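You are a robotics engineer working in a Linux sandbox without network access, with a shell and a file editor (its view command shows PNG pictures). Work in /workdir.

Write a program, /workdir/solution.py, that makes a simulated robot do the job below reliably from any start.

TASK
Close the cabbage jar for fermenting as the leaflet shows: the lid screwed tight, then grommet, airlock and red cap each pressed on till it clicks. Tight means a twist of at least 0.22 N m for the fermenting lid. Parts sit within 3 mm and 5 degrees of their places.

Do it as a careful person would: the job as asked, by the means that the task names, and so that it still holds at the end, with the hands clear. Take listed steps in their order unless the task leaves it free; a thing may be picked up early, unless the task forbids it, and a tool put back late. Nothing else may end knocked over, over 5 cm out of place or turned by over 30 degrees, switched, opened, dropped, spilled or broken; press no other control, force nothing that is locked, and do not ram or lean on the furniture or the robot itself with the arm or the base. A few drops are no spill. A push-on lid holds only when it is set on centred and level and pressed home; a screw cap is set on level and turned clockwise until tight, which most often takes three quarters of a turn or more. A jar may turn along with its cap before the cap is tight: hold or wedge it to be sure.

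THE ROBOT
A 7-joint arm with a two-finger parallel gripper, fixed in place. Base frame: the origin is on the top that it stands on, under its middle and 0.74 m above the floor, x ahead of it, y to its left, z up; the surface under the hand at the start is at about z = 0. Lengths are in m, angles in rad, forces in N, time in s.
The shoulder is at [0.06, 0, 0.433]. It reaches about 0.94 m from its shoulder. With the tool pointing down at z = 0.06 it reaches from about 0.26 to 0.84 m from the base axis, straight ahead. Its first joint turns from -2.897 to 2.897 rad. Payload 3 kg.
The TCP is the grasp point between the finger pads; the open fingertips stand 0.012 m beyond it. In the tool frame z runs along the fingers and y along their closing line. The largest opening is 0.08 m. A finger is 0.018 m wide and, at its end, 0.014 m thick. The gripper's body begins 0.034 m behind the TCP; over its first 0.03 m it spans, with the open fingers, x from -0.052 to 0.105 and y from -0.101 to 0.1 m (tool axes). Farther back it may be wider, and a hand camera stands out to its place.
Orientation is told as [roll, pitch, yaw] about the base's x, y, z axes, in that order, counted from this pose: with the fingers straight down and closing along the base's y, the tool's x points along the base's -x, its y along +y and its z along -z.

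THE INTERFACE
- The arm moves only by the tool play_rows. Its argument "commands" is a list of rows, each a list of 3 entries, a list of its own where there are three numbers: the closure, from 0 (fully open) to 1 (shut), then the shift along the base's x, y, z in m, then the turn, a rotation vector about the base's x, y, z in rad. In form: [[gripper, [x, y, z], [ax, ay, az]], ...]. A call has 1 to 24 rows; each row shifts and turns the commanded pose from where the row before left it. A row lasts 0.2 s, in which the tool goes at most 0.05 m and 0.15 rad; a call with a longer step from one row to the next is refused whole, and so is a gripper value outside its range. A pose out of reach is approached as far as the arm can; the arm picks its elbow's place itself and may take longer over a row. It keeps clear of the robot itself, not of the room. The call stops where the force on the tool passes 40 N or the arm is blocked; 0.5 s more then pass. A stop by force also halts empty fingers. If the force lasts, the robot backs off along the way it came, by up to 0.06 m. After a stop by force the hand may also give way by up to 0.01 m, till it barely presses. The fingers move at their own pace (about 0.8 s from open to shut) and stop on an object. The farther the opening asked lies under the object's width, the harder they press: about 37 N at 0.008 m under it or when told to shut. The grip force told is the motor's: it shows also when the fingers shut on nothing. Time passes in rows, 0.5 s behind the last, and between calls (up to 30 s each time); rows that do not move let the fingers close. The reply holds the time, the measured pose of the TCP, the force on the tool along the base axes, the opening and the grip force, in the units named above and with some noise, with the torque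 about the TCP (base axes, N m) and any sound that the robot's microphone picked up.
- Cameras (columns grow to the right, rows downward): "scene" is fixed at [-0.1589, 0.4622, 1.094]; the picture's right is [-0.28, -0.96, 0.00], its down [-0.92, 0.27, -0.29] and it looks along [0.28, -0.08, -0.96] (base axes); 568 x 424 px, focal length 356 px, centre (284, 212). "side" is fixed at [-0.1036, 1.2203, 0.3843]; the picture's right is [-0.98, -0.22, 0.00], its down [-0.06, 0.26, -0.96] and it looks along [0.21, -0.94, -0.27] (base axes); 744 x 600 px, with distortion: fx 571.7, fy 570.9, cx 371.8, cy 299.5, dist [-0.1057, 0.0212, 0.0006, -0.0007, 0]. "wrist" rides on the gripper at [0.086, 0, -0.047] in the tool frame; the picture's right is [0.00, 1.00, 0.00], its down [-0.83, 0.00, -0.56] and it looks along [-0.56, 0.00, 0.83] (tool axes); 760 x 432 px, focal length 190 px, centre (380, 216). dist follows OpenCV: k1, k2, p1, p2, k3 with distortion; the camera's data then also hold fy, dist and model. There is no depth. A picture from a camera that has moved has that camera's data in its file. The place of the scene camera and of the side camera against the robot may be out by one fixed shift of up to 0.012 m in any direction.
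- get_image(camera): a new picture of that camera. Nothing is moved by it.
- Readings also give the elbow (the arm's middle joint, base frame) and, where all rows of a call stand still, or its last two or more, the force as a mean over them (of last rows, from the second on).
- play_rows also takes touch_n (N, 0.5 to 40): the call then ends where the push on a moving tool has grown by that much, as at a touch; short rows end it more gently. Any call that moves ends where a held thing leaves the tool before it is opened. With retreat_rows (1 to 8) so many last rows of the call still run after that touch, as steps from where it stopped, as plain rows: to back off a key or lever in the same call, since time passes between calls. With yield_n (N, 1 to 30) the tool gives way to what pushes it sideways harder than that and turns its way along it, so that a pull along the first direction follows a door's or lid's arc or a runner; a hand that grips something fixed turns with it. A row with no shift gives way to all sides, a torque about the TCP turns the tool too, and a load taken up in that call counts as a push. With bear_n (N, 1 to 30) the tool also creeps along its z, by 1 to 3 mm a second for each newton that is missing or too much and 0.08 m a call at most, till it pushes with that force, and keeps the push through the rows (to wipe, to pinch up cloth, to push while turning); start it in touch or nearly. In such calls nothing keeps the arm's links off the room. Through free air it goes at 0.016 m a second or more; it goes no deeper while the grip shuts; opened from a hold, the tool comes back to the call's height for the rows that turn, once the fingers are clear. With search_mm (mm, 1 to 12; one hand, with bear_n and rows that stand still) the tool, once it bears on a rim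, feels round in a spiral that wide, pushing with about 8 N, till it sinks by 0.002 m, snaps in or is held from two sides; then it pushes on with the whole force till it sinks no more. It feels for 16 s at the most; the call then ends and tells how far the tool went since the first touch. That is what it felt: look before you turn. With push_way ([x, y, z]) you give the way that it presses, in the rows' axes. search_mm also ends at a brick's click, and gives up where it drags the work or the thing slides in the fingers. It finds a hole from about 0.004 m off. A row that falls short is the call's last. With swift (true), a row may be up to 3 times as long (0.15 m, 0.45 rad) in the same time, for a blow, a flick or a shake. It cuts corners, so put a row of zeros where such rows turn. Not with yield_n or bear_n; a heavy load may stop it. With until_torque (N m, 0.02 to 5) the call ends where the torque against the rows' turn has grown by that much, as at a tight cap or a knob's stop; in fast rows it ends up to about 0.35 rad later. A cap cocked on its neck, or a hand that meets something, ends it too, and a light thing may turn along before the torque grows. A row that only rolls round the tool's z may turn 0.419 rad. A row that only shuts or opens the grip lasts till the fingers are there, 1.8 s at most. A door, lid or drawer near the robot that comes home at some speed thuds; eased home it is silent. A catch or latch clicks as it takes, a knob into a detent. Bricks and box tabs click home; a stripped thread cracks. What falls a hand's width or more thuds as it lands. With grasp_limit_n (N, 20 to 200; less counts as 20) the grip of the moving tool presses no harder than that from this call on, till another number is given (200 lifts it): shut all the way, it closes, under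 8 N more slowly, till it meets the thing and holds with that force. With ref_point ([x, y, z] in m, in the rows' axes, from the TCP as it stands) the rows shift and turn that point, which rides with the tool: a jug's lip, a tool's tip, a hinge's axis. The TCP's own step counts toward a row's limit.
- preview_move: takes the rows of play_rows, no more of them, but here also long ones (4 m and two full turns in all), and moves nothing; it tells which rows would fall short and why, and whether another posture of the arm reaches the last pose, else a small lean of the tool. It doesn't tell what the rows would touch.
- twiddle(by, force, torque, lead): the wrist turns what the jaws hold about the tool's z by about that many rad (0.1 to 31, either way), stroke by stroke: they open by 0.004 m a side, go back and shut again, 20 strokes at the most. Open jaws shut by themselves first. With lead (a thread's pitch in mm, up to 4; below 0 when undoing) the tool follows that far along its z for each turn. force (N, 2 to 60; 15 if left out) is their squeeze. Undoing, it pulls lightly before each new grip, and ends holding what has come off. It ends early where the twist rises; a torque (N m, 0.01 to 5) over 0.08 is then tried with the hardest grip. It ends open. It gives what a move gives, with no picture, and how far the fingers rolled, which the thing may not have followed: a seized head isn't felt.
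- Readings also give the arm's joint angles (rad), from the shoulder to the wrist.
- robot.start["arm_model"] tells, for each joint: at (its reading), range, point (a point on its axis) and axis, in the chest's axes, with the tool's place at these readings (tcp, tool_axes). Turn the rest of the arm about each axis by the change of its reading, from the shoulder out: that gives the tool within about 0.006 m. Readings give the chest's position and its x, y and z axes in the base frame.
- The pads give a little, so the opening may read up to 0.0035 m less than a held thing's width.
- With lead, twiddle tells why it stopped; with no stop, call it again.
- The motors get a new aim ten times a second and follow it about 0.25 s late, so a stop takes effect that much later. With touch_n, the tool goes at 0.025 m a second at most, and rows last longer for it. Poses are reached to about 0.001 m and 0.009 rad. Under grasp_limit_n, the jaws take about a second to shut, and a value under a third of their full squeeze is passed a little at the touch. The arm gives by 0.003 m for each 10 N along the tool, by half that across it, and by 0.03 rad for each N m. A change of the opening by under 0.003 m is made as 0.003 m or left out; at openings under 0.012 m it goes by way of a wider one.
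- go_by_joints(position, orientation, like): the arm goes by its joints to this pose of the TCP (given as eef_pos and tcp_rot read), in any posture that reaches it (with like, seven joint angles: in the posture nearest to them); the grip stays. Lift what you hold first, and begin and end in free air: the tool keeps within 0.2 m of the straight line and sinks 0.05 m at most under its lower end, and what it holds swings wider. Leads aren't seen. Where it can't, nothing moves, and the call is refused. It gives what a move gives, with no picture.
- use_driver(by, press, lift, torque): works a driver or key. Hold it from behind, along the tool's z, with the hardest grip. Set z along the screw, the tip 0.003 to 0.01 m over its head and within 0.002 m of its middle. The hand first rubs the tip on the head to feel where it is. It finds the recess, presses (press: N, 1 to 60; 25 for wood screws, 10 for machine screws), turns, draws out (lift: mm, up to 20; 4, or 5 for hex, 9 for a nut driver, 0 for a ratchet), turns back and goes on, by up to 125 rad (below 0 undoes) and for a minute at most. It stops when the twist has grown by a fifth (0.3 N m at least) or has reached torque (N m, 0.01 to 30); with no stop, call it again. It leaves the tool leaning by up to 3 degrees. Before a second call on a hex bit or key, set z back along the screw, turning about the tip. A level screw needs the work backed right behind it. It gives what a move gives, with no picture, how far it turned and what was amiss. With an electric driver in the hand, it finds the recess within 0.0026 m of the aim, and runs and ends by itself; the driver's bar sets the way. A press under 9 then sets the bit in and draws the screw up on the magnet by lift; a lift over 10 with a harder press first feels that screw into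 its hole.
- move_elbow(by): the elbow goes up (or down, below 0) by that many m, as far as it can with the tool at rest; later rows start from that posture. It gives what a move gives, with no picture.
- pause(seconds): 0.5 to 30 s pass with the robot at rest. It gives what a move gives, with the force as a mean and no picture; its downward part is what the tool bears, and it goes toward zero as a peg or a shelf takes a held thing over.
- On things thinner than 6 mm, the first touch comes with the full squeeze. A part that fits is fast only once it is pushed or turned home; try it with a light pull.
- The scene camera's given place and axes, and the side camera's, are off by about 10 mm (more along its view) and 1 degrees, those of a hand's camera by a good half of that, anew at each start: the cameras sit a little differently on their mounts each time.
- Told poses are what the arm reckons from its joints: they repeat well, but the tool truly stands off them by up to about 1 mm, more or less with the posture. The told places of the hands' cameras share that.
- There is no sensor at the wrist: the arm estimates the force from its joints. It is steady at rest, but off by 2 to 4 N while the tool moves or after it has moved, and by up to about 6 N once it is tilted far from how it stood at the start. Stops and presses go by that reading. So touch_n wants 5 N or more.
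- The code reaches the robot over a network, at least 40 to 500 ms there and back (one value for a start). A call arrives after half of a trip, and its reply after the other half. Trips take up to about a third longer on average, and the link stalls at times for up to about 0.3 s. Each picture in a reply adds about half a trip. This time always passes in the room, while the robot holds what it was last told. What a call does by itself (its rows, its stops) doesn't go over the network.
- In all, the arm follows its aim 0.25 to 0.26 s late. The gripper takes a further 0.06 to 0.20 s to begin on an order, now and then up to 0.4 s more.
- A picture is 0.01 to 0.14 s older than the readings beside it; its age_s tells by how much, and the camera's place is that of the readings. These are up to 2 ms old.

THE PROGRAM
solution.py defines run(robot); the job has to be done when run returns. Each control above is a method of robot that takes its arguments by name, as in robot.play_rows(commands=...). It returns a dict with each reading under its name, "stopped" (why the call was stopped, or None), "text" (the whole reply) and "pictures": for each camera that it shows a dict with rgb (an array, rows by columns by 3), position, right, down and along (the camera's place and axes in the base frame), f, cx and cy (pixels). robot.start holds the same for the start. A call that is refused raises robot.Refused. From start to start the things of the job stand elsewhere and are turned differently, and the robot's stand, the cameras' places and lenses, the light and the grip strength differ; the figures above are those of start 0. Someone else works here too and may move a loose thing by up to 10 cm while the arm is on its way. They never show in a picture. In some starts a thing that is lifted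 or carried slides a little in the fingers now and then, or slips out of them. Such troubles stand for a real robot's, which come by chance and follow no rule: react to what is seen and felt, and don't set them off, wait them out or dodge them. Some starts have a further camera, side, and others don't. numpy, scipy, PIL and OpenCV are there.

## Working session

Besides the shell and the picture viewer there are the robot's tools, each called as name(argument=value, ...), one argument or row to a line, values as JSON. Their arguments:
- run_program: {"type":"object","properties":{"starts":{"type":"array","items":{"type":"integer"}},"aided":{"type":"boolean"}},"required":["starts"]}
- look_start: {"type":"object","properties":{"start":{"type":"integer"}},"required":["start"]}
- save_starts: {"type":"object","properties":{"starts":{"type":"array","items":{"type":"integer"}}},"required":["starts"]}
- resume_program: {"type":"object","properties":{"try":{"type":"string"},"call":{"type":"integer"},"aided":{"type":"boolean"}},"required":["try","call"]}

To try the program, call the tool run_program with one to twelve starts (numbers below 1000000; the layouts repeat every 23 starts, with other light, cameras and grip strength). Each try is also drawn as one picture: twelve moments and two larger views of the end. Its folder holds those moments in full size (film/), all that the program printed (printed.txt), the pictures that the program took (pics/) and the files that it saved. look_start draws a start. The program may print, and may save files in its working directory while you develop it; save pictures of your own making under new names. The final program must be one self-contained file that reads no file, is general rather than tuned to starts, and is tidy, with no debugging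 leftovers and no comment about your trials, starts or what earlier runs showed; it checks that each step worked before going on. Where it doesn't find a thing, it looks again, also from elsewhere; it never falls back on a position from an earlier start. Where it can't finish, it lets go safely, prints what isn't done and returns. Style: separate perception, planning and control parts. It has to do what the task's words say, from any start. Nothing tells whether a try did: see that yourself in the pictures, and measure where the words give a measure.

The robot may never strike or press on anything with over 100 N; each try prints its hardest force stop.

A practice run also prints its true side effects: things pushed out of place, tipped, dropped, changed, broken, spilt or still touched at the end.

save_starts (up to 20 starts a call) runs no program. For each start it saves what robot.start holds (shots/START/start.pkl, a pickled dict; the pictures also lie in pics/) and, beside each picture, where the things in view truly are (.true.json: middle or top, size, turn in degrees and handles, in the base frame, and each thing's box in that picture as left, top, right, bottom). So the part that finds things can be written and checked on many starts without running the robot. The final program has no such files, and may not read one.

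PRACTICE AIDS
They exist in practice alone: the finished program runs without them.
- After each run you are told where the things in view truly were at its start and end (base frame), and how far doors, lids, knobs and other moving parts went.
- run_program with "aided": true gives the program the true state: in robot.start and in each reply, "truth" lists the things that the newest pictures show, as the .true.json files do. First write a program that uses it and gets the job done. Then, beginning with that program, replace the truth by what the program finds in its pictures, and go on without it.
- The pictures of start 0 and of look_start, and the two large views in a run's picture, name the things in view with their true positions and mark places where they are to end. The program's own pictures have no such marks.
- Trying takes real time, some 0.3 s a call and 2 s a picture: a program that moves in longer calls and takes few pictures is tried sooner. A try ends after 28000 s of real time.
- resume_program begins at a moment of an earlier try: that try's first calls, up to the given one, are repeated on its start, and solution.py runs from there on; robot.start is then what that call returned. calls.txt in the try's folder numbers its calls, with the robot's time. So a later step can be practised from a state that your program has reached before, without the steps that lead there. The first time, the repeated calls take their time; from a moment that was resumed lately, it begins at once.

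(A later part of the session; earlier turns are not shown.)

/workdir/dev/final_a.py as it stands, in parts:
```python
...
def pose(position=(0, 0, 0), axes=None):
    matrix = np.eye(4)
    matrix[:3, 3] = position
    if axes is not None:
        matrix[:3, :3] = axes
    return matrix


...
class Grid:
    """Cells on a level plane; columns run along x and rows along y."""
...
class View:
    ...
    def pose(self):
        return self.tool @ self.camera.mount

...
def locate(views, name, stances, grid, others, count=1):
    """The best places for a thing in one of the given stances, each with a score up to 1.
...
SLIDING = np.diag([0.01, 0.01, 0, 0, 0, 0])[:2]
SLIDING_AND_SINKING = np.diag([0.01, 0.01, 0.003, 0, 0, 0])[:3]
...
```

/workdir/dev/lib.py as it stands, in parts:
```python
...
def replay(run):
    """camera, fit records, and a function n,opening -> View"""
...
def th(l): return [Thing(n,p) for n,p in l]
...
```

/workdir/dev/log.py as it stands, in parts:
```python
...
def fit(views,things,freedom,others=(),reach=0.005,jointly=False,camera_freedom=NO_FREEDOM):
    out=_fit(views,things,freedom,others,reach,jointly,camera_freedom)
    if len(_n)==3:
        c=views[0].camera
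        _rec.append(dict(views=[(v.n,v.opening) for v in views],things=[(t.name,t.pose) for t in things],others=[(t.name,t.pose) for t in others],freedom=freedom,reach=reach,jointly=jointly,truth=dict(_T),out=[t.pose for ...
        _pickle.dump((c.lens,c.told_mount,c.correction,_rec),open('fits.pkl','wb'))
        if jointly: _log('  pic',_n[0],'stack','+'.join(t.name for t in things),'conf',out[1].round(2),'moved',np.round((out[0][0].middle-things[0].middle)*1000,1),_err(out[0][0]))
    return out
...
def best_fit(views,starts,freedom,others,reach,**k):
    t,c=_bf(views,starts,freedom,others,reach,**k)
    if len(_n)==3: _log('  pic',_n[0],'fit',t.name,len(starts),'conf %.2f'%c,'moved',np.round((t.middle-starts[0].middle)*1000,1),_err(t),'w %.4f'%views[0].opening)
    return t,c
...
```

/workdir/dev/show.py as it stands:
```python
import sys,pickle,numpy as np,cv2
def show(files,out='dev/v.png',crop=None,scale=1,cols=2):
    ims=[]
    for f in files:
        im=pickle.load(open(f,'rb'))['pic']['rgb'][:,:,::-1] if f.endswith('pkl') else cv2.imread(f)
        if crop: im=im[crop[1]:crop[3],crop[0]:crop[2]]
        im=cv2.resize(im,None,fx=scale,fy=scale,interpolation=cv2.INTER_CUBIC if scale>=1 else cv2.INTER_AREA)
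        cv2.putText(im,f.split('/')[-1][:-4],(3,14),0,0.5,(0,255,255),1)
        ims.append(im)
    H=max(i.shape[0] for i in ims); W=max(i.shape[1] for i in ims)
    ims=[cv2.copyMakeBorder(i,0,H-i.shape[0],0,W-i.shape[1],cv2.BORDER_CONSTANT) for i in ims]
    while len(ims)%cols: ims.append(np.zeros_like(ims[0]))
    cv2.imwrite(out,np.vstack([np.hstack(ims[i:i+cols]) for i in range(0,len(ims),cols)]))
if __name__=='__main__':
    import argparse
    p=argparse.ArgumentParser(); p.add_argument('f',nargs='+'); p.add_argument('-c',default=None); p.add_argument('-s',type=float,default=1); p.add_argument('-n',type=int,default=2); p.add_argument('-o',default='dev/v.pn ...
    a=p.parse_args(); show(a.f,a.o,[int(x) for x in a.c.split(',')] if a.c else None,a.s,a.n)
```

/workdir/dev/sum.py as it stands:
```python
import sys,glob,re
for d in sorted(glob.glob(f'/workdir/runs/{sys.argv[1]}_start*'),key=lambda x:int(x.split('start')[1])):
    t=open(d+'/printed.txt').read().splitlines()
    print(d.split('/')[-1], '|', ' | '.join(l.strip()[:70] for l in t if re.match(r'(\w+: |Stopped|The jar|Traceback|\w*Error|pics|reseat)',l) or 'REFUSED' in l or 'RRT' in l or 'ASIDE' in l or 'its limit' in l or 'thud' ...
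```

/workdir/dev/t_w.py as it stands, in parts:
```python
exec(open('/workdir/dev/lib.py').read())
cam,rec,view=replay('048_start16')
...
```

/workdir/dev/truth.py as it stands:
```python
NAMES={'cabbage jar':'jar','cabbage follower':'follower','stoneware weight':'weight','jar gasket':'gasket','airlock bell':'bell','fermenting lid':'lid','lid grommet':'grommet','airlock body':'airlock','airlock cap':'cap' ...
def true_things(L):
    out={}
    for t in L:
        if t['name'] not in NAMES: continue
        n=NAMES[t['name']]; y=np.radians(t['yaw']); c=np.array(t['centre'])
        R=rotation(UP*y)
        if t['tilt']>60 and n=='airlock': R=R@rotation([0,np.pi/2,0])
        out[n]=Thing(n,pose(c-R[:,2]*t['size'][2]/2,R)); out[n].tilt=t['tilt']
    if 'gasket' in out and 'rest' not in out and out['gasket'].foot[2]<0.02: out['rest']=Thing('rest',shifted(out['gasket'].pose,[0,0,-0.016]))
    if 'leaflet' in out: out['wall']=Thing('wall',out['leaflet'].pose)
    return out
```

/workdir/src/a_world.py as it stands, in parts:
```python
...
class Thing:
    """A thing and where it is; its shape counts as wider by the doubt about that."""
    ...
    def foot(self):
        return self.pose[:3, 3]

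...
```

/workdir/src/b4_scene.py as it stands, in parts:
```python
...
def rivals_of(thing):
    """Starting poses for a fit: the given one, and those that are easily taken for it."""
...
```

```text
press_home cap t 779.2 [ 0.5081 -0.0129  0.305 ]
   HEARD snap t 792.8 [0.5074, -0.0128, 0.2565] [-1.0, -0.8, 1.6]
   stop t 792.8 [0.5074, -0.0128, 0.2565] [-1.0, -0.8, 1.6] stopped in row 8: the force on the tool changed by as much as was aske
The jar is closed.
withdraw t 794.6 [ 0.5069 -0.013   0.2862]
pics 67 calls 419
                                                                                                                                                                                                                                                                                                                                                                                                                                                                                                                                                                                                                                                                                                                                                                                                                                                                                                                                                                                                                                                                                                                                                                                                                                                                                                                                                                                                                                                                                                                                                                                                                                                                                                                                                                                                                                                                                                                                                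                            .

start 221: the program ran to its end; ended at 984 s after 561 calls; force stops 0; side effects: none; picture: runs/081_start221/film.png
truly, at the start (base frame, m): cabbage jar middle [0.528, -0.041, 0.075], turned 83.0 degrees; cabbage follower middle [0.391, 0.195, 0.023], turned -171.0 degrees; stoneware weight middle [0.529, 0.307, 0.014], turned 134.0 degrees; jar gasket middle [0.756, 0.052, 0.018], turned -105.0 degrees; airlock bell middle [0.298, -0.023, 0.018], turned 102.0 degrees; fermenting lid middle [0.425, -0.205, 0.019], turned -134.0 degrees; lid grommet middle [0.248, -0.336, 0.009], turned 69.0 degrees; airlock body middle [0.272, 0.076, 0.018], turned 152.0 degrees; airlock cap middle [0.246, -0.249, 0.006], turned 130.0 degrees; sauerkraut leaflet middle [0.508, -0.431, 0.133], turned -135.0 degrees; airlock block middle [0.247, -0.12, 0.012], turned -135.0 degrees
truly, at the end (base frame, m): cabbage jar middle [0.527, -0.041, 0.075], turned 80.0 degrees; cabbage follower middle [0.527, -0.041, 0.115], turned 26.0 degrees; stoneware weight middle [0.527, -0.041, 0.111], turned -28.0 degrees; jar gasket middle [0.527, -0.041, 0.132], turned -110.0 degrees; airlock bell middle [0.528, -0.04, 0.208], turned 111.0 degrees; fermenting lid middle [0.527, -0.041, 0.153], turned 51.0 degrees; lid grommet middle [0.527, -0.041, 0.171], turned -32.0 degrees; airlock body middle [0.527, -0.041, 0.201], turned 13.0 degrees; airlock cap middle [0.527, -0.041, 0.237], turned 138.0 degrees; airlock block middle [0.247, -0.12, 0.012], turned -135.0 degrees
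925.4 [ 0.5265 -0.0411  0.28  ]
  pic 77 fit cap 1 conf 0.83 moved [-0.5 -0.8 -3.1] err [-0.5 -0.6 -2.1] tilt 1/0 w 0.0800
press_home cap t 943.7 [ 0.527  -0.0407  0.3054]
   stop t 958.6 [0.5274, -0.0414, 0.2573] [0.4, 1.1, 1.2] stopped in row 8: the force on the tool changed by as much as was aske
   HEARD snap t 969.3 [0.5274, -0.0412, 0.256] [-0.3, 2.3, 9.7]
   press 0.0(+1,+1,1) 0.1(+1,+1,3) 0.2(+1,+0,5) 0.2(+1,-0,5) 0.3(+2,-0,7) 0.4(+1,-0,10) 0.4(+1,-0,10) 1.3(-1,+2,10) 1.2(-1,-1,6) 0.6(+0,-0,-0) catches 3
The jar is closed.
withdraw t 974.0 [ 0.5264 -0.0411  0.2868]
pics 77 calls 483
                                                                                                                                                                                                                                                                                                                                                                                                                                                                                                                                                                                                                                                                                                                                                                                                                                                                                                                                                                                                                                                                                                                                                                                                                                                                                                                                                                                                                                                                                                                                                                                                                                                                                                                                                                                                                                                                          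                                                                                                  .

start 222: the program ran to its end; ended at 938 s after 600 calls; force stops 0; side effects: none; picture: runs/081_start222/film.png
truly, at the start (base frame, m): cabbage jar middle [0.406, 0.235, 0.075], turned 57.0 degrees; cabbage follower middle [0.606, 0.312, 0.023], turned -119.0 degrees; stoneware weight middle [0.761, 0.454, 0.014], turned -136.0 degrees; jar gasket middle [0.846, 0.182, 0.018], turned -130.0 degrees; airlock bell middle [0.34, 0.064, 0.018], turned 101.0 degrees; fermenting lid middle [0.519, -0.074, 0.019], turned -135.0 degrees; lid grommet middle [0.603, 0.07, 0.009], turned -13.0 degrees; airlock body middle [0.515, 0.116, 0.018], turned 118.0 degrees; airlock cap middle [0.296, -0.122, 0.006], turned 34.0 degrees; airlock block middle [0.389, 0.021, 0.012], turned -135.0 degrees
truly, at the end (base frame, m): cabbage jar middle [0.406, 0.235, 0.075], turned 49.0 degrees; cabbage follower middle [0.406, 0.235, 0.115], turned 21.0 degrees; stoneware weight middle [0.406, 0.235, 0.111], turned 69.0 degrees; jar gasket middle [0.406, 0.235, 0.132], turned -125.0 degrees; airlock bell middle [0.407, 0.235, 0.208], turned 71.0 degrees; fermenting lid middle [0.406, 0.235, 0.153], turned 162.0 degrees; lid grommet middle [0.406, 0.235, 0.171], turned -102.0 degrees; airlock body middle [0.406, 0.235, 0.201], turned 50.0 degrees; airlock cap middle [0.406, 0.235, 0.239], turned 95.0 degrees; airlock block middle [0.389, 0.021, 0.012], turned -135.0 degrees
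.2] tilt 0/0 w 0.0412
  pic 83 stack airlock conf [0.76] moved [-0.2 -0.2  0. ] err [-0.  -0.3  1. ] tilt 0/0
let_go t 895.8 [0.4057 0.236  0.2528]
inspect cap t 898.6 [0.406  0.2357 0.2796]
  pic 85 fit cap 1 conf 0.87 moved [ 0.2  0.1 -1. ] err [ 0.2 -0.2 -1. ] tilt 1/0 w 0.0800
press_home cap t 917.1 [0.4056 0.2346 0.3048]
   HEARD snap t 927.4 [0.4061, 0.2346, 0.2568] [-0.8, 0.8, 1.9]
   stop t 927.4 [0.4061, 0.2346, 0.2568] [-0.8, 0.8, 1.9] stopped in row 9: the force on the tool changed by as much as was aske
The jar is closed.
withdraw t 929.3 [0.4056 0.2346 0.2868]
pics 85 calls 515
                                                                                                                                                                                                                                                                                                                                                                                                                                                                                                                                                                                                                                                                                                                                                                                                                                                                                                                                                                                                                                                                                                                                                                                                                                                                                                                                                                                                                                                                                                                                                                                                                                                                                                                                                                                                                                                                          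                                                                                                  .

start 223: the program ran to its end; ended at 986 s after 545 calls; force stops 0; side effects: none; picture: runs/081_start223/film.png
truly, at the start (base frame, m): cabbage jar middle [0.343, -0.195, 0.075], turned -14.0 degrees; cabbage follower middle [0.261, 0.049, 0.023], turned -170.0 degrees; stoneware weight middle [0.204, 0.201, 0.014], turned 27.0 degrees; jar gasket middle [0.545, 0.02, 0.018], turned -124.0 degrees; airlock bell middle [0.24, -0.548, 0.018], turned 114.0 degrees; fermenting lid middle [0.32, -0.435, 0.019], turned 101.0 degrees; lid grommet middle [0.208, -0.247, 0.009], turned 110.0 degrees; airlock body middle [0.187, -0.56, 0.018], turned 2.0 degrees; airlock cap middle [0.489, -0.538, 0.006], turned -121.0 degrees; airlock block middle [0.184, -0.425, 0.012], turned -93.0 degrees
truly, at the end (base frame, m): cabbage jar middle [0.343, -0.194, 0.075], turned -17.0 degrees; cabbage follower middle [0.342, -0.194, 0.115], turned 153.0 degrees; stoneware weight middle [0.343, -0.194, 0.111], turned -47.0 degrees; jar gasket middle [0.342, -0.195, 0.132], turned 165.0 degrees; airlock bell middle [0.343, -0.195, 0.208], turned 144.0 degrees; fermenting lid middle [0.343, -0.194, 0.153], turned -48.0 degrees; lid grommet middle [0.343, -0.194, 0.171], turned -171.0 degrees; airlock body middle [0.343, -0.194, 0.201], turned -165.0 degrees; airlock cap middle [0.343, -0.194, 0.238], turned 60.0 degrees
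 -0.1942, 0.2495] [1.4, -0.1, 0.1]
let_go t 937.8 [ 0.3421 -0.1942  0.2495]
   HEARD snap t 938.9 [0.342, -0.1941, 0.2493] [1.3, 0.1, 0.2]
inspect cap t 940.9 [ 0.3416 -0.194   0.2766]
  pic 77 fit cap 1 conf 0.77 moved [ 1.2  0.6 -0. ] err [-0.4  0.5  1. ] tilt 4/0 w 0.0798
press_home cap t 958.0 [ 0.3417 -0.1938  0.3048]
   HEARD snap t 974.0 [0.3417, -0.1945, 0.2573] [1.1, 0.8, 3.3]
   stop t 974.0 [0.3417, -0.1945, 0.2573] [1.1, 0.8, 3.3] stopped in row 6: the force on the tool changed by as much as was aske
The jar is closed.
withdraw t 976.2 [ 0.3415 -0.1943  0.2876]
pics 77 calls 468
                                                                                                                                                                                                                                                                                                                                                                                                                                                                                                                                                                                                                                                                                                                                                                                                                                                                                                                                                                                                                                                                                                                                                                                                                                                                                                                                                                                                                                                                                                                                                                                                                                                                                                                                                                                                                                                                          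                                                                                                  .
```

```bash
cd /workdir; python3 dev/sum.py 081 | cut -c1-700; head -48 runs/081_start214/printed.txt | cut -c1-170; echo; head -32 runs/081_start215/printed.txt | cut -c1-170
```

```text
081_start212 | The jar is closed. | pics 68 calls 438
081_start213 | The jar is closed. | pics 68 calls 431
081_start214 | follower: the jar is not where it was | follower: the jar is not where it was | follower: it caught on an edge | follower: it caught on an edge | follower: it has slipped out of the fingers | follower: it caught on an edge | follower: it caught on an edge | follower: it caught on an edge | Stopped: the follower did not get to its place. Not done: follower, we | pics 76 calls 381
081_start215 | follower: the hand met something on its way down | follower: the hand met something on its way down | follower: the jar is not where it was | follower: the jar is not where it was | follower: it caught on an edge | follower: it caught on an edge | follower: it caught on an edge | follower: it caught on an edge | Stopped: the follower did not get to its place. Not done: follower, we | pics 71 calls 278
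081_start216 | follower: it has slipped out of the fingers | ASIDE [-0.011  0.028  0.   ] | REFUSED [ 0.92 -0.55 -1.13  2.9   1.94 -0.38 -2.42] [ 0.02 -0.15 -0.56 | REFUSED [ 1.7  -0.7  -1.88  2.22  2.12 -0.57 -2.83] [ 0.86 -0.27 -1.26 | RRT [[0.36, -0.36, 0.09]] | REFUSED [ 1.7  -0.7  -1.88  2.22  2.12 -0.57 -2.83] [ 0.84 -0.27 -1.25 | REFUSED [ 1.7  -0.7  -1.88  2.22  2.12 -0.57 -2.83] [ 0.86 -0.27 -1.26 | REFUSED [ 1.7  -0.7  -1.88  2.22  2.12 -0.57 -2.83] [ 0.84 -0.27 -1.25 | RRT [[0.36, -0.36, 0.09]] | REFUSED [ 1.7  -0.7  -1.88  2.22  2.12 -0.57 -2.83] [ 0.86 -0.27 -1.26 | grommet: the arm finds no way there | REFUSED [ 1.71 -0.52 -1.94  2.12  2.56 -0.57 -3.22] [ 0.85 -0.15 -1.3  | REF
081_start217 | follower: it is not in the hand | REFUSED [ 0.22  0.36  0.13  2.83  0.88 -0.06  1.64] [-0.37 -0.33  0.65 | ASIDE [0.03 0.   0.  ] | bell: it has slipped out of the fingers | The jar is closed. | pics 85 calls 495
081_start218 | The jar is closed. | pics 68 calls 443
081_start219 | weight: it is not in the hand | REFUSED [-0.43  0.47 -0.33  2.82 -0.86 -0.19 -3.19] [-0.13 -0.36 -0.57 | HEARD pop t 980.3 [0.6891, 0.1194, 0.2552] [-0.1, -0.1, 4.3] | The jar is closed. | pics 85 calls 538
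081_start220 | airlock: it has slipped out of the fingers | The jar is closed. | pics 67 calls 419
081_start221 | grommet: it has slipped out of the fingers | REFUSED [-0.82  0.47 -0.3   2.8  -0.87 -0.17 -3.19] [-0.49 -0.51 -0.55 | The jar is closed. | pics 77 calls 483
081_start222 | weight: it has slipped out of the fingers | The jar is closed. | pics 85 calls 515
081_start223 | HEARD pop t 937.8 [0.3421, -0.1942, 0.2495] [1.4, -0.1, 0.1] | The jar is closed. | pics 77 calls 468
survey 11 pics [ 2.6 -4.1 -5. ] [0.23 0.15 0.82] []
take follower t 52.6 [0.4074 0.1006 0.3397]
  pic 12 fit follower 1 conf 0.66 moved [ 0.2 -0.3  0. ] err [ 1.1  0.9 -0.5] tilt 0/0 w 0.0272
  pic 13 fit follower 1 conf 0.68 moved [-0. -0.  0.] err [ 1.1  0.8 -0.5] tilt 0/0 w 0.0148
set_down t 102.8 [0.2293 0.0535 0.1101]
  pic 14 fit follower 1 conf 0.74 moved [-0.4 -0.3 -6.4] err [ 0.7  0.1 -0.8] tilt 1/0 w 0.0148
let_go t 120.8 [ 0.5843 -0.2222  0.0456]
find_again follower t 125.9 [ 0.5843 -0.2224  0.1147]
  pic 17 fallen follower (array([ 0.58 , -0.22 ,  0.022]), 'err [ 1.9  0.8 -0.5] tilt 0/0')
  pic 20 fallen follower (array([ 0.58 , -0.22 ,  0.022]), 'err [ 1.9  0.6 -0.5] tilt 0/0')
take follower t 164.5 [ 0.5802 -0.2201  0.1296]
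  pic 21 fit follower 1 conf 0.66 moved [ 0.2 -0.2  0. ] err [ 2.   0.5 -0.5] tilt 0/0 w 0.0359
  pic 22 fit follower 1 conf 0.68 moved [-0.2 -0.4  0. ] err [ 1.9  0.1 -0.5] tilt 0/0 w 0.0154
set_on_jar follower t 193.2 [ 0.5792 -0.2209  0.1075]
  pic 23 fit follower 1 conf 0.65 moved [ 0.1 -0.6  0.1] err [-0.1 -0.2 -0.6] tilt 1/0 w 0.0154
  pic 23 stack jar conf [0.12] moved [-0.3 -1.   0. ] err [ 48.3 -37.    0. ] tilt 0/0
follower: the jar is not where it was
recover follower t 206.7 [0.4267 0.1518 0.2083]
find_jar_again follower t 210.4 [0.4262 0.1516 0.2582]
  pic 25 stack jar conf [0.12] moved [0.3 1.8 0. ] err [ 48.9 -34.2   0. ] tilt 0/0
  find jar None
set_on_jar follower t 230.9 [0.4266 0.1507 0.2098]
  pic 26 fit follower 1 conf 0.61 moved [ 0.  -1.   0.2] err [ 0.6  1.2 -0.4] tilt 1/1 w 0.0154
  pic 26 stack jar conf [0.08] moved [0.3 0.9 0. ] err [ 48.9 -35.    0. ] tilt 0/0
follower: the jar is not where it was
recover follower t 240.0 [0.4265 0.1501 0.2084]
set_down t 243.7 [0.4266 0.1508 0.2581]
  pic 27 fit follower 1 conf 0.63 moved [-0.1 -0.9  0.1] err [ 0.8 -1.1 -0.1] tilt 0/0 w 0.0154
   stop t 263.4 [0.5802, -0.2203, 0.0365] [-0.5, -0.9, 2.1] stopped in row 12: the force on the tool changed by as much as was ask
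let_go t 263.4 [ 0.5802 -0.2203  0.0365]
find_again follower t 268.4 [ 0.5796 -0.2196  0.1067]
  pic 30 fallen follower (array([ 0.581, -0.22 ,  0.022]), 'err [ 1.   0.2 -0.5] tilt 0/0')
  pic 33 fallen follower (array([ 0.581, -0.22 ,  0.022]), 'err [ 1.   0.1 -0.5] tilt 0/0')
take follower t 312.9 [ 0.5813 -0.2196  0.1299]
  pic 34 fit follower 1 conf 0.67 moved [ 0.3 -0.2  0. ] err [ 1.3 -0.1 -0.5] tilt 0/0 w 0.0352
  pic 35 fit follower 1 conf 0.67 moved [0.4 0.1 0. ] err [ 1.8 -0.1 -0.5] tilt 0/0 w 0.0152
set_on_jar follower t 342.8 [ 0.5812 -0.2207  0.1081]
  pic 36 fit follower 1 conf 0.66 moved [ 0.2 -0.3  0.9] err [0.2 0.8 0.4] tilt 1/0 w 0.0152
  pic 36 stack jar conf [0.11] moved [0.1 0.6 0. ] err [ 48.7 -35.3   0. ] tilt 0/0
  pic 37 fit follower 1 conf 0.67 moved [ 0.6  0.2 -0.3] err [0.2 1.1 0.5] tilt 1/0 w 0.0152
  pic 37 stack jar conf [0.11] moved [-0.2  0.   0. ] err [ 48.4 -35.3   0. ] tilt 0/0
   stop t 362.8 [0.4261, 0.1516, 0.1871] [-1.8, -1.7, 6.8] stopped in row 5: the force on the tool changed by as much as was aske
   bear {'bear_n': 7, 'push_way': [0, 0, -1]} [0.4261, 0.1516, 0.1871] [-1.2, -1.3, 6.6]
   bear {'bear_n': 7, 'push_way': [0, 0, -1], 'search_mm': 4} [0.4264, 0.1524, 0.187] [-2.9, 0.1, 8.3]
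follower: it caught on an edge
recover follower t 381.6 [0.4264 0.1524 0.187 ]
find_jar_again follower t 384.5 [0.4269 0.1519 0.2343]
  pic 39 stack jar conf [0.12] moved [-0.3  1.9  0. ] err [ 48.1 -33.4   0. ] tilt 0/0

survey 11 pics [ 1.8 -1.8 -8. ] [-0.24 -0.51 -0.22] []
take follower t 52.4 [0.369  0.2007 0.3399]
  pic 12 fit follower 1 conf 0.58 moved [-0.   0.5  0. ] err [-0.5  1.  -0.5] tilt 0/0 w 0.0362
   stop t 94.6 [0.11, 0.3056, 0.0672] [-1.7, 1.0, 0.4] stopped in row 12: the force on the tool changed by as much as was ask
follower: the hand met something on its way down
recover follower t 94.6 [0.11   0.3056 0.0672]
find_again follower t 98.7 [0.1107 0.3052 0.1175]
  pic 15 fallen follower (array([0.11 , 0.305, 0.022]), 'err [-0.8  0.5 -0.5] tilt 0/0')
  pic 18 fallen follower (array([0.11 , 0.305, 0.022]), 'err [-0.9  0.9 -0.5] tilt 0/0')
take follower t 138.4 [0.1223 0.338  0.1302]
  pic 19 fit follower 1 conf 0.63 moved [-0.3  0.1  0. ] err [-1.2  1.  -0.5] tilt 0/0 w 0.0276
   stop t 152.6 [0.1108, 0.306, 0.088] [-1.8, -0.5, 1.5] stopped in row 7: the force on the tool changed by as much as was aske
follower: the hand met something on its way down
recover follower t 152.6 [0.1108 0.306  0.088 ]
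find_again follower t 157.0 [0.1118 0.3064 0.1373]
  pic 22 fallen follower (array([0.11 , 0.305, 0.022]), 'err [-0.8  0.8 -0.5] tilt 0/0')
  pic 25 fallen follower (array([0.11 , 0.305, 0.022]), 'err [-0.8  0.8 -0.5] tilt 0/0')
take follower t 187.4 [0.1228 0.3384 0.1302]
  pic 26 fit follower 1 conf 0.64 moved [ 0.2 -0.4  0. ] err [-0.7  0.3 -0.5] tilt 0/0 w 0.0274
  pic 27 fit follower 1 conf 0.73 moved [-0.2 -0.1  0. ] err [-0.9  0.2 -0.5] tilt 0/0 w 0.0151
set_down t 213.8 [0.1089 0.3063 0.1109]
  pic 28 fit follower 1 conf 0.71 moved [-0.6 -0.1 -0.4] err [-0.5  0.1 -0.8] tilt 0/0 w 0.0151
   stop t 227.3 [0.2211, 0.4429, 0.0403] [-0.7, 0.2, 1.3] stopped in row 11: the force on the tool changed by as much as was ask
let_go t 227.3 [0.2211 0.4429 0.0403]
find_again follower t 232.5 [0.2207 0.4419 0.111 ]
  pic 31 fallen follower (array([0.22 , 0.439, 0.022]), 'err [-0.3  0.5 -0.5] tilt 0/0')
  pic 34 fallen follower (array([0.22 , 0.439, 0.022]), 'err [-0.5  0.5 -0.5] tilt 0/0')
take follower t 267.8 [0.2194 0.4392 0.1295]
  pic 35 fit follower 1 conf 0.65 moved [0.2 0.2 0. ] err [-0.3  0.7 -0.5] tilt 0/0 w 0.0355
  pic 36 fit follower 1 conf 0.64 moved [-0.6 -0.1  0. ] err [-0.9  0.6 -0.5] tilt 0/0 w 0.0151
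set_on_jar follower t 290.4 [0.2199 0.4402 0.108 ]
  pic 37 fit follower 1 conf 0.64 moved [ 0.1 -0.3 -0.3] err [-0.2  0.8 -1. ] tilt 0/0 w 0.0151
```

```bash
cd /workdir; cat src/b1_view.py src/b2_find.py src/b3_fit.py
```

```text
# =============================================================================
# Perception
# =============================================================================

class Camera:
    """The hand camera: its lens, its told place on the tool and a measured correction of that."""

    def __init__(self, picture, tool):
        focal = picture["f"]
        self.lens = np.array([[focal, 0, picture["cx"] - 0.5], [0, focal, picture["cy"] - 0.5], [0, 0, 1]])
        self.told_mount = inverse(tool) @ self.told_pose(picture)
        self.correction = np.eye(4)

    @staticmethod
    def told_pose(picture):
        axes = np.array([picture["right"], picture["down"], picture["along"]]).T
        return pose(picture["position"], Rotation.from_matrix(axes).as_matrix())

    @property
    def mount(self):
        return self.told_mount @ self.correction

    def pixels(self, points):
        """Pixels of points that are given in the camera's own axes."""
        return points[..., :2] / np.maximum(points[..., 2:], 0.005) * self.lens[0, 0] + self.lens[:2, 2]


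class Grid:
    """Cells on a level plane; columns run along x and rows along y."""

    def __init__(self, middle, half_width, step):
        count = 2 * int(half_width / step) + 1
        self.step, self.size = step, (count, count)
        self.corner = np.asarray(middle, float)[:2] - step * (count // 2)
        self.x, self.y = np.meshgrid(*(self.corner[:, None] + step * np.arange(count)))

    def points(self, height):
        return np.dstack([self.x, self.y, np.full_like(self.x, height)])


class View:
    """One picture of the hand camera."""

    def __init__(self, camera, picture, opening):
        self.camera = camera
        self.opening = opening
        self.tool = camera.told_pose(picture) @ inverse(camera.told_mount)
        self.rgb = cv2.GaussianBlur(picture["rgb"].astype(np.float32), (0, 0), 0.6)
        self.shape = self.rgb.shape[:2]

    @property
    def pose(self):
        return self.tool @ self.camera.mount

    @property
    def eye(self):
        return self.pose[:3, 3]

    def project(self, points):
        return self.camera.pixels(transform(inverse(self.pose), points))

    def unhidden(self, hulls=(), margin=2):
        """1 where the picture shows neither the gripper nor one of the given convex bodies."""
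        boxes = [((-0.02, -0.3, -0.08), (0.023, 0.3, -0.0335))]
        for side in (-1, 1):
            for half, inner, outer, low, high in FINGER_BOXES:
                faces = side * (self.opening / 2 + np.array([inner, outer]))
                boxes.append(((-half, faces[0], low), (half, faces[1], high)))
        mask = np.ones(self.shape, np.uint8)
        for corners in [transform(self.tool, box_corners(box)) for box in boxes] + list(hulls):
            cv2.fillConvexPoly(mask, cv2.convexHull(self._outline(corners)), 0)
        return cv2.erode(mask, np.ones((2 * margin + 1,) * 2), borderValue=0).astype(np.float32)

    def _outline(self, corners):
        """Pixels that span the part of a convex body that lies before the camera."""
        local = transform(inverse(self.pose), corners)
        before, behind = local[local[:, 2] > 0.01], local[local[:, 2] <= 0.01]
        share = (before[:, None, 2:] - 0.01) / (before[:, None, 2:] - behind[:, 2:])
        cuts = (before[:, None] + share * (behind - before[:, None])).reshape(-1, 3)
        pixels = self.camera.pixels(np.vstack([before, cuts]))
        return pixels.round().astype(np.int32) if len(pixels) else np.full((1, 2), -9, np.int32)

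    @cached_property
    def beside_gripper(self):
        return self.unhidden()

    @cached_property
    def tints(self):
        """Brightness, redness and blueness of each pixel, as logarithms against the wood around it."""
        colours = np.log(self.rgb + 12) @ np.array([[1 / 3, 1, 0], [1 / 3, -1, -1], [1 / 3, 0, 1]], np.float32)
        small = colours[::6, ::6]
        wood = self.beside_gripper[::6, ::6] * (small[..., 1] > small[..., 2] + 0.15)
        usual = np.median(small[wood > 0] if wood.any() else small.reshape(-1, 3), axis=0)
        weight = wood * np.exp(-(((small - usual) / (0.45, 0.12, 0.16)) ** 2).sum(-1)).astype(np.float32)
        sums = cv2.GaussianBlur(np.dstack([(small - usual) * weight[..., None], weight]), (0, 0), 7)
        return colours - cv2.resize(usual + sums[..., :3] / (sums[..., 3:] + 0.02), self.shape[::-1])

    def likeness(self, tints):
        """How much of each pixel, from 0 to 1, could be a thing with one of these tints."""
        scale = np.array([0.25, 0.07, 0.05], np.float32)
        seen, likeness = self.tints / scale, np.zeros(self.shape, np.float32)
        for wanted in np.array(tints, np.float32) / scale:
            strength = np.linalg.norm(wanted)
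            share = np.clip(seen @ wanted / strength ** 2, 0, 1.5)
            astray = np.linalg.norm(seen - share[..., None] * wanted, axis=-1) / (1 + 0.25 * share * strength)
            likeness = np.maximum(likeness, np.minimum(share / 0.8, 1) * np.exp(-astray ** 2 / 2))
        return likeness

    def from_above(self, image, grid, height):
        """The image as it falls on a level plane, sampled on a grid."""
        plane = np.array([[grid.step, 0, grid.corner[0]], [0, grid.step, grid.corner[1]], [0, 0, height], [0, 0, 1]])
        homography = self.camera.lens @ (inverse(self.pose) @ plane)[:3]
        return cv2.warpPerspective(image, homography, grid.size, flags=cv2.INTER_LINEAR | cv2.WARP_INVERSE_MAP)

    def steepness(self, grid, height):
        """A weight for each cell: high right under the camera, zero behind it."""
        rays = grid.points(height) - self.eye
        return (rays @ self.pose[:3, 2] > 0.02) * (rays[..., 2] ** 2 / (rays ** 2).sum(-1)) ** 2


# How a thing looks: its tints against the wood, and the heights of its own at which they show best.
LOOKS = {
    "leaflet": ([(0.50, -0.18, 0.17)], (-0.02, 0.02, 0.09, 0.17, 0.245, 0.285)),
    "jar": ([(0.47, -0.21, -0.05)], (0.090,)),
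    "lid": ([(-0.05, -0.56, 0.00)], (0.020,)),
    "follower": ([(0.63, -0.19, 0.21)], (0.004,)),
    "cap": ([(-0.12, 0.73, 0.17)], (0.010,)),
    "bell": ([(0.10, -0.56, 0.46)], (0.015, 0.032)),
    "gasket": ([(0.02, 0.28, -0.15)], (0.003,)),
    "rest": ([(0.34, -0.04, -0.04)], (0.003, 0.014)),
    "block": ([(0.34, -0.03, -0.06)], (0.022,)),
    "weight": ([(-0.14, 0.03, 0.09), (-0.36, 0.14, -0.02)], (0.012,)),
    "airlock": ([(0.55, -0.23, 0.23)], (0.030, 0.060)),
    "grommet": ([(-0.90, -0.17, 0.20)], (0.015,)),
}
STANDS_ON = {("rest", "gasket"), ("gasket", "rest"), ("airlock", "block")}


def hull_of(thing):
    """Points that span a thing."""
    if thing.name in TUBES:
        points = [circle(outer, z, 16) for _, outer, bottom, top in TUBES[thing.name] for z in (bottom, top)]
    elif thing.name == "leaflet":
        points = [leaflet_face(), box_corners(BOXES["leaflet"][0]) * (1, 1, 0)]
    else:
        points = [box_corners(box) for box in BOXES[thing.name]]
    return transform(thing.pose, np.vstack(points))


def lying(name, direction):
    """The pose of a round part that lies on the table with its middle over the origin."""
    axes = rotation(UP * direction) @ rotation([0, np.pi / 2, 0])
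    return pose(UP * radius_of(name) - axes[:, 2] * length_of(name) / 2, axes)


def evidence(views, name, grid, heights, hulls):
    """For each height, how much the views agree that the thing's tint fills each cell."""
    totals, weights = np.zeros((2, len(heights)) + grid.x.shape, np.float32)
    for view in views:
        unhidden = view.unhidden(hulls)
        image = np.dstack([view.likeness(LOOKS[name][0]) * unhidden, unhidden])
        for total, weight, height in zip(totals, weights, heights):
            seen = view.from_above(image, grid, height) * view.steepness(grid, height)[..., None]
            total += seen[..., 0]
            weight += seen[..., 1]
    return totals / (weights + 0.03)


def shows_blue(views, point):
    """Whether the views show the bell's blue at a point, rather than the grey of the airlock's cup."""
    tints = np.vstack([sample(view.tints, view.project(point + circle(0.004, 0, 8))[None])[0] for view in views])
    return np.mean(tints[:, 2] - tints[:, 1]) > 0.85


def cross_sections(thing, points, step):
    """Which points lie in a thing and which just around it; the leaflet counts as its flat face."""
    if thing.name == "leaflet":
        local, (foot, _, corner, ridge) = transform(inverse(thing.pose), points), leaflet_face()
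        on_plane = np.abs((local - foot) @ unit(np.cross([1, 0, 0], ridge - foot))) < step
        beyond = np.max([np.abs(local[..., 0]) - corner[0], -local[..., 2], local[..., 2] - corner[2]], axis=0)
        return on_plane & (beyond < 0), on_plane & (beyond > 0) & (beyond < 0.04)
    distance = thing_distance(points, thing)
    return distance < step / 4, (distance > 0.004) & (distance < 0.004 + max(0.010, 3 * step))


def locate(views, name, stances, grid, others, count=1):
    """The best places for a thing in one of the given stances, each with a score up to 1.

    A place scores where the thing's tint fills its cross section and ends around it.
    """
    upright = stances[0][2, 2] > 0.5
    heights = stances[0][2, 3] + np.array(LOOKS[name][1] if upright else [0.0])
    hulls = [hull_of(other) for other in others] + [box_corners(box) for box in STAND_BOXES]
    layers = evidence(views, name, grid, heights, hulls)
    extent = max(np.hypot(*hull_of(Thing(name, stance))[:, :2].T).max() for stance in stances)
    window = Grid((0, 0), extent + 0.004 + max(0.010, 4 * grid.step), grid.step)
    best, best_stance = np.zeros(grid.x.shape), np.zeros(grid.x.shape, int)
    for number, stance in enumerate(stances):
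        inside, around = cross_sections(Thing(name, stance), np.array([window.points(h) for h in heights]), grid.step)
        kernels = inside / inside.sum() - around / around.sum()
        scores = sum(cv2.filter2D(layer, -1, kernel) for layer, kernel in zip(layers, kernels))
        if name == "leaflet":
            scores *= grid.points(0) @ stance[:3, 1] > 0.3
        best_stance[scores > best] = number
        best = np.maximum(best, scores)
    best *= (np.hypot(grid.x, grid.y) < FARTHEST) & (stand_distance(grid.points(0.05)) > 0.01)
    places = []
    for _ in range(count):
        cell = np.unravel_index(np.argmax(best), best.shape)
        places.append((Thing(name, shifted(stances[best_stance[cell]], grid.points(0)[cell])), float(best[cell])))
        best *= np.hypot(grid.x - grid.x[cell], grid.y - grid.y[cell]) > extent
    return places
NO_FREEDOM = np.zeros((0, 6))
SLIDING = np.diag([0.01, 0.01, 0, 0, 0, 0])[:2]
SLIDING_AND_SINKING = np.diag([0.01, 0.01, 0.003, 0, 0, 0])[:3]
SLIDING_AND_TURNING = np.diag([0.01, 0.01, 0, 0, 0, 0.15])[[0, 1, 5]]
LEANING = np.diag([0.01, 0.01, 0.002, 0.08, 0.08, 0.08])
TUMBLING = np.diag([0.01, 0.01, 0.01, 0.3, 0.3, 0.3])
MOUNT_FREEDOM = np.diag([0.006] * 3 + [0.012] * 3)


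def sample(image, pixels):
    return cv2.remap(image, pixels.astype(np.float32), None, cv2.INTER_CUBIC if image.ndim == 3 else cv2.INTER_NEAREST)


def edges_of(name, eye, spacing):
    """Points on a thing's edges and outline as seen from an eye, with their directions, in its own axes."""
    points, directions, segments = [], [], []
    for inner, outer, bottom, top in TUBES.get(name, ()):
        for radius in filter(None, (inner, outer)):
            for height in (bottom, top):
                points.append(circle(radius, height, int(np.clip(2 * np.pi * radius / spacing, 10, 60))))
                directions.append(unit(np.cross(UP, points[-1])))
        for side in (-1, 1):
            angle = np.arctan2(eye[1], eye[0]) + side * np.arccos(min(outer / np.hypot(*eye[:2]), 1))
            segments.append([outer * heading(angle) + UP * height for height in (bottom, top)])
    if name == "leaflet":
        segments = list(zip(leaflet_face(), np.roll(leaflet_face(), 1, axis=0)))
    for box in BOXES.get(name, ()) if name != "leaflet" else ():
        corners = box_corners(box)
        segments += [(a, b) for i, a in enumerate(corners) for b in corners[:i] if np.count_nonzero(a - b) == 1]
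    for a, b in segments:
        count = int(min(np.linalg.norm(b - a) / spacing, 16))
        points.append(a + np.outer((np.arange(count) + 0.5) / max(count, 1), b - a))
        directions.append(np.tile(unit(b - a), (count, 1)))
    return np.vstack(points), np.vstack(directions)


def in_sight(points, eye, things):
    """Which points no thing hides from the eye."""
    rays = points[:, None] + unit(eye - points)[:, None] * np.geomspace(0.0015, 0.3, 26)[:, None]
    rays = np.where(np.linalg.norm(rays - points[:, None], axis=-1, keepdims=True)
                    < np.linalg.norm(eye - points, axis=-1)[:, None, None], rays, eye)
    distances = [stand_distance(rays)] + [thing_distance(rays, replace(thing, doubt=0)) for thing in things]
    return np.min(distances, axis=(0, 2)) > -0.0002


@dataclass
class Match:
    """Edge points of a thing, in its own axes, and the lines on which one picture shows them."""
    view: View
    points: np.ndarray
    normals: np.ndarray
    offsets: np.ndarray
    weights: np.ndarray
    tolerances: np.ndarray

    def misses(self, thing_pose):
        return (self.view.project(transform(thing_pose, self.points)) * self.normals).sum(1) - self.offsets


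def match_edges(view, thing, others, reach):
    """Looks across each visible edge of a thing for the nearest strong change of colour."""
    pixel_size = np.linalg.norm(view.eye - thing.middle) / view.camera.lens[0, 0]
    eye = np.linalg.solve(thing.squash, transform(inverse(thing.pose), view.eye))
    points, directions = edges_of(thing.name, eye, 2.5 * pixel_size)
    unsquashed = transform(thing.pose, points)
    points, directions = points @ thing.squash, directions @ thing.squash
    placed = transform(thing.pose, points)
    pixels = view.project(placed)
    along = unit(view.project(transform(thing.pose, points + 1e-4 * directions)) - pixels)
    depths = (placed - view.eye) @ view.pose[:3, 2]
    keep = (sample(view.beside_gripper, pixels[None])[0] > 0) & (depths > 0.02)
    keep[keep] = in_sight(unsquashed[keep], view.eye, [thing, *others])
    if keep.sum() < 8:
        return None
    points, pixels, along = points[keep], pixels[keep], along[keep]
    normals = along[:, ::-1] * (1, -1)
    spread = float(np.clip(reach / pixel_size, 0.9, 9))
    steps = 0.5 * np.arange(-int(5 * spread) - 3, int(5 * spread) + 4)
    line = pixels[:, None] + steps[:, None] * normals[:, None]
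    colours = np.mean([sample(view.rgb, line + aside * along[:, None]) for aside in (-1, 0, 1)], axis=0)
    change = np.gradient(colours, axis=1) / (colours.mean((1, 2), keepdims=True) + 30)
    change = np.linalg.norm(change - 0.5 * change.mean(2, keepdims=True), axis=2)
    before, middle, after = change[:, :-2], change[:, 1:-1], change[:, 2:]
    appeal = (middle >= np.maximum(before, after)) * middle * np.exp(-(steps[1:-1] / spread) ** 2 / 2)
    best = np.arange(len(points)), appeal.argmax(1)
    bend = np.minimum((before - 2 * middle + after)[best], -1e-6)
    found = steps[1:-1][best[1]] + 0.25 * (before - after)[best] / bend
    weights = (appeal[best] > 0) * middle[best] ** 2 / (middle[best] ** 2 + 0.03 ** 2)
    offsets = (pixels * normals).sum(1) + np.where(weights > 0, found, 0)
    tolerances = np.maximum(0.0005 * view.camera.lens[0, 0] / depths[keep], 1)
    return Match(view, points, normals, offsets, weights, tolerances)


def turned_about(thing, point, turn):
    return replace(thing, pose=pose(point, turn) @ pose(-point) @ thing.pose)


def nudged(thing, nudge):
    """A thing shifted and turned about its middle; a nudge is a shift and a rotation vector."""
    motion = pose(thing.middle + nudge[:3], rotation(nudge[3:])) @ pose(-thing.middle)
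    return replace(thing, pose=motion @ thing.pose)


def fit(views, things, freedom, others=(), reach=0.005, jointly=False, camera_freedom=NO_FREEDOM):
    """Moves things, and the camera on its mount, until their edges lie on those in the pictures.

    A freedom has one row for each way of moving: a nudge of the size that may be expected.
    Returns the things and, for each, the share of its edges that the pictures confirm (NaN if it is hidden).
    """
    camera, first_correction = views[0].camera, views[0].camera.correction
    split = len(freedom) * (1 if jointly else len(things))

    def apply(amounts):
        nudge = amounts[split:] @ camera_freedom
        camera.correction = first_correction @ pose(nudge[:3], rotation(nudge[3:]))
        rows = np.resize(amounts[:split], (len(things), len(freedom)))
        return [nudged(thing, row @ freedom) for thing, row in zip(things, rows)]

    def misses(amounts):
        return np.concatenate([match.misses(moved[i].pose) for moved in [apply(amounts)] for i, match in matches])

    amounts = np.zeros(split + len(camera_freedom))
    for spread in np.geomspace(reach, 0.0004, 7):
        moved = apply(amounts)
        matches = [(i, match_edges(view, thing, [*others, *moved[:i], *moved[i + 1:]], spread))
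                   for i, thing in enumerate(moved) for view in views]
        matches = [(i, match) for i, match in matches if match]
        if not matches:
            return list(things), np.full(len(things), np.nan)
        trust = np.concatenate([match.weights * min(1, 25 / len(match.weights)) for _, match in matches])
        slopes = np.array([misses(amounts + step) for step in 0.01 * np.eye(len(amounts))])
        miss = misses(amounts)
        slopes, step = (slopes - miss) / 0.01, 0 * amounts
        for _ in range(6):
            left = miss + step @ slopes
            scale = max(0.4, np.median(np.abs(left)))
            weighted = slopes * trust / (scale ** 2 + left ** 2 / 2) / (1 + (left / scale / 3) ** 2)
            step = -np.linalg.solve(weighted @ slopes.T + np.eye(len(amounts)), weighted @ miss + amounts)
        amounts = amounts + step
    moved = apply(amounts)
    confirmed, counts = np.zeros((2, len(things)))
    for i, match in matches:
        confirmed[i] += match.weights @ (np.abs(match.misses(moved[i].pose)) < match.tolerances)
        counts[i] += len(match.weights)
    return moved, confirmed / np.where(counts > 0, counts + 1, np.nan)
```

```bash
cd /workdir; cat dev/pics.sh; dev/pics.sh 081_start214 "23 24 25 38" -s 0.9 -n 2
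```

```text
#!/bin/bash
# pics.sh RUN "n n n" [show options]: the n-th wrist pictures of a run
r=$1; F=($(ls /workdir/runs/$r/pics/*_wrist.png | sort -V)); L=""; for n in $2; do L="$L ${F[$n]}"; done; shift 2; echo $L | xargs -n1 basename | tr '\n' ' '; python3 /workdir/dev/show.py $L "$@"
135_wrist.png 144_wrist.png 151_wrist.png 245_wrist.png 
```

View /workdir/dev/v.png

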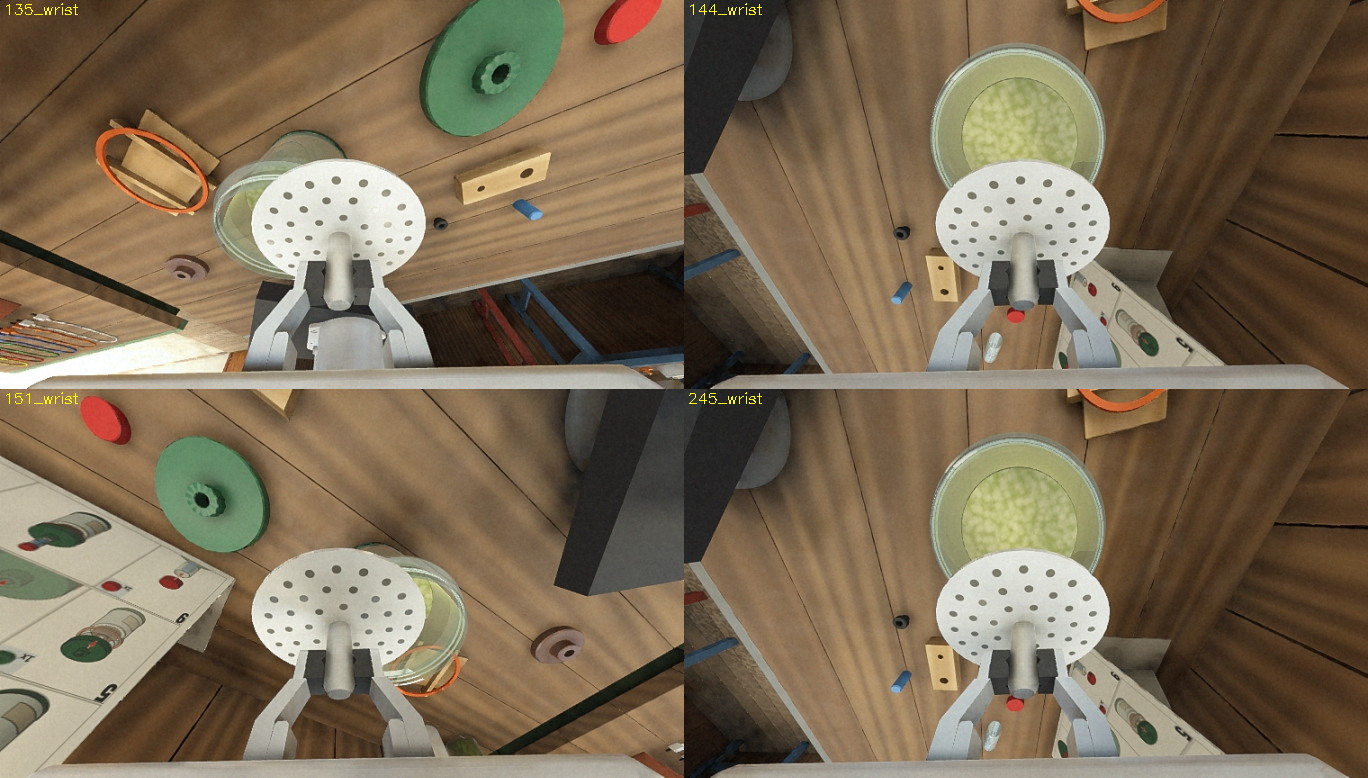

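```bash
cd /workdir; cat runs/0[5-8]*_start*/printed.txt | python3 -c "
import sys,re,collections,numpy as np
D=collections.defaultdict(list)
for l in sys.stdin:
    m=re.search(r'stack (\S+) conf \[([^\]]*)\] moved .* err \[([^\]]*)\]',l)
    if m:
        c=np.array([float(x) for x in m[2].split()]); e=np.hypot(*[float(x) for x in m[3].split()][:2])
        if not np.isnan(c).all(): D[m[1],e>8].append(np.nanmax(c))
for k,v in sorted(D.items()): print(k,len(v),np.sort(v)[:14].round(2),np.percentile(v,[5,50,100]).round(2))
"; cat > /tmp/t.py <<'EOF'
exec(open('/workdir/dev/lib.py').read())
for run,true in (('081_start214',[0.378,0.187]),('081_start215',[0.276,0.262])):
    cam,rec,view=replay(run)
    R=[r for r in rec if r['jointly'] and len(r['views'])==2][0]
    V=[view(n,o) for n,o in R['views']]; others=th(R['others']); foot=R['things'][0][1][:3,3]
    print(run,R['views'],[o.name for o in others])
    others=[o for o in others if o.name!='wall']
    for VV in (V,V[:1],V[1:]):
      for t,s in locate(VV,'jar',[pose()],Grid(foot,0.2,0.003),others,3):
        f,c=best_fit(VV,rivals_of(t),SLIDING_AND_SINKING,others,0.006,favour=0)
        print(len(VV),'score %.2f'%s,(t.foot[:2]-true).round(3),'conf %.2f'%c,(f.foot[:2]-true).round(3))
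    t=Thing('jar',pose([*true,0])); print('true',fit(V,[t],SLIDING/4,others,0.003)[1])
EOF
python3 /tmp/t.py
```

```text
('airlock', np.False_) 256 [0.45 0.47 0.48 0.49 0.5  0.51 0.55 0.55 0.55 0.55 0.55 0.56 0.56 0.56] [0.56 0.73 0.92]
('jar', np.False_) 471 [0.21 0.22 0.23 0.24 0.25 0.25 0.26 0.27 0.27 0.27 0.27 0.28 0.28 0.28] [0.3  0.45 0.81]
('jar', np.True_) 29 [0.08 0.08 0.08 0.08 0.08 0.09 0.09 0.09 0.09 0.1  0.1  0.1  0.1  0.11] [0.08 0.11 0.15]
('lid', np.False_) 115 [0.31 0.34 0.4  0.41 0.41 0.43 0.44 0.44 0.44 0.44 0.45 0.45 0.45 0.46] [0.44 0.54 0.71]
('lid+grommet', np.False_) 60 [0.25 0.28 0.36 0.37 0.4  0.43 0.43 0.45 0.45 0.45 0.48 0.49 0.49 0.5 ] [0.37 0.56 0.9 ]
081_start214 [(24, 0.0154), (25, 0.0154)] ['leaflet', 'lid', 'cap', 'bell', 'gasket', 'rest', 'block', 'weight', 'airlock', 'grommet', 'follower']
2 score 0.45 [-0.02   0.012] conf 0.23 [-0.015  0.021]
2 score 0.18 [0.028 0.066] conf 0.14 [0.022 0.076]
2 score 0.11 [-0.065 -0.045] conf 0.09 [-0.07  -0.035]
1 score 0.44 [-0.026  0.003] conf 0.16 [-0.019  0.011]
1 score 0.23 [0.01  0.066] conf 0.12 [0.013 0.076]
1 score 0.11 [-0.056 -0.063] conf 0.08 [-0.068 -0.064]
1 score 0.15 [-0.071  0.021] conf 0.13 [-0.067  0.031]
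1 score 0.02 [-0.062 -0.051] conf 0.10 [-0.067 -0.059]
1 score 0.02 [ 0.07  -0.132] conf 0.10 [ 0.058 -0.134]
true [0.41490817]
081_start215 [(38, 0.0151), (39, 0.0151)] ['leaflet', 'lid', 'cap', 'bell', 'gasket', 'rest', 'block', 'weight', 'airlock', 'grommet', 'follower']
2 score 0.38 [-0.015  0.024] conf 0.18 [-0.005  0.023]
2 score 0.15 [-0.06  -0.033] conf 0.07 [-0.067 -0.024]
2 score 0.11 [0.042 0.069] conf 0.12 [0.051 0.067]
1 score 0.40 [-0.012  0.024] conf 0.20 [-0.006  0.011]
1 score 0.16 [-0.06 -0.03] conf 0.06 [-0.064 -0.021]
1 score 0.11 [0.042 0.072] conf 0.12 [0.04  0.074]
1 score 0.09 [-0.111  0.051] conf 0.10 [-0.104  0.045]
1 score 0.07 [-0.045  0.021] conf 0.13 [-0.039  0.022]
1 score 0.04 [ 0.192 -0.003] conf 0.08 [0.187 0.005]
true [0.31824768]
```

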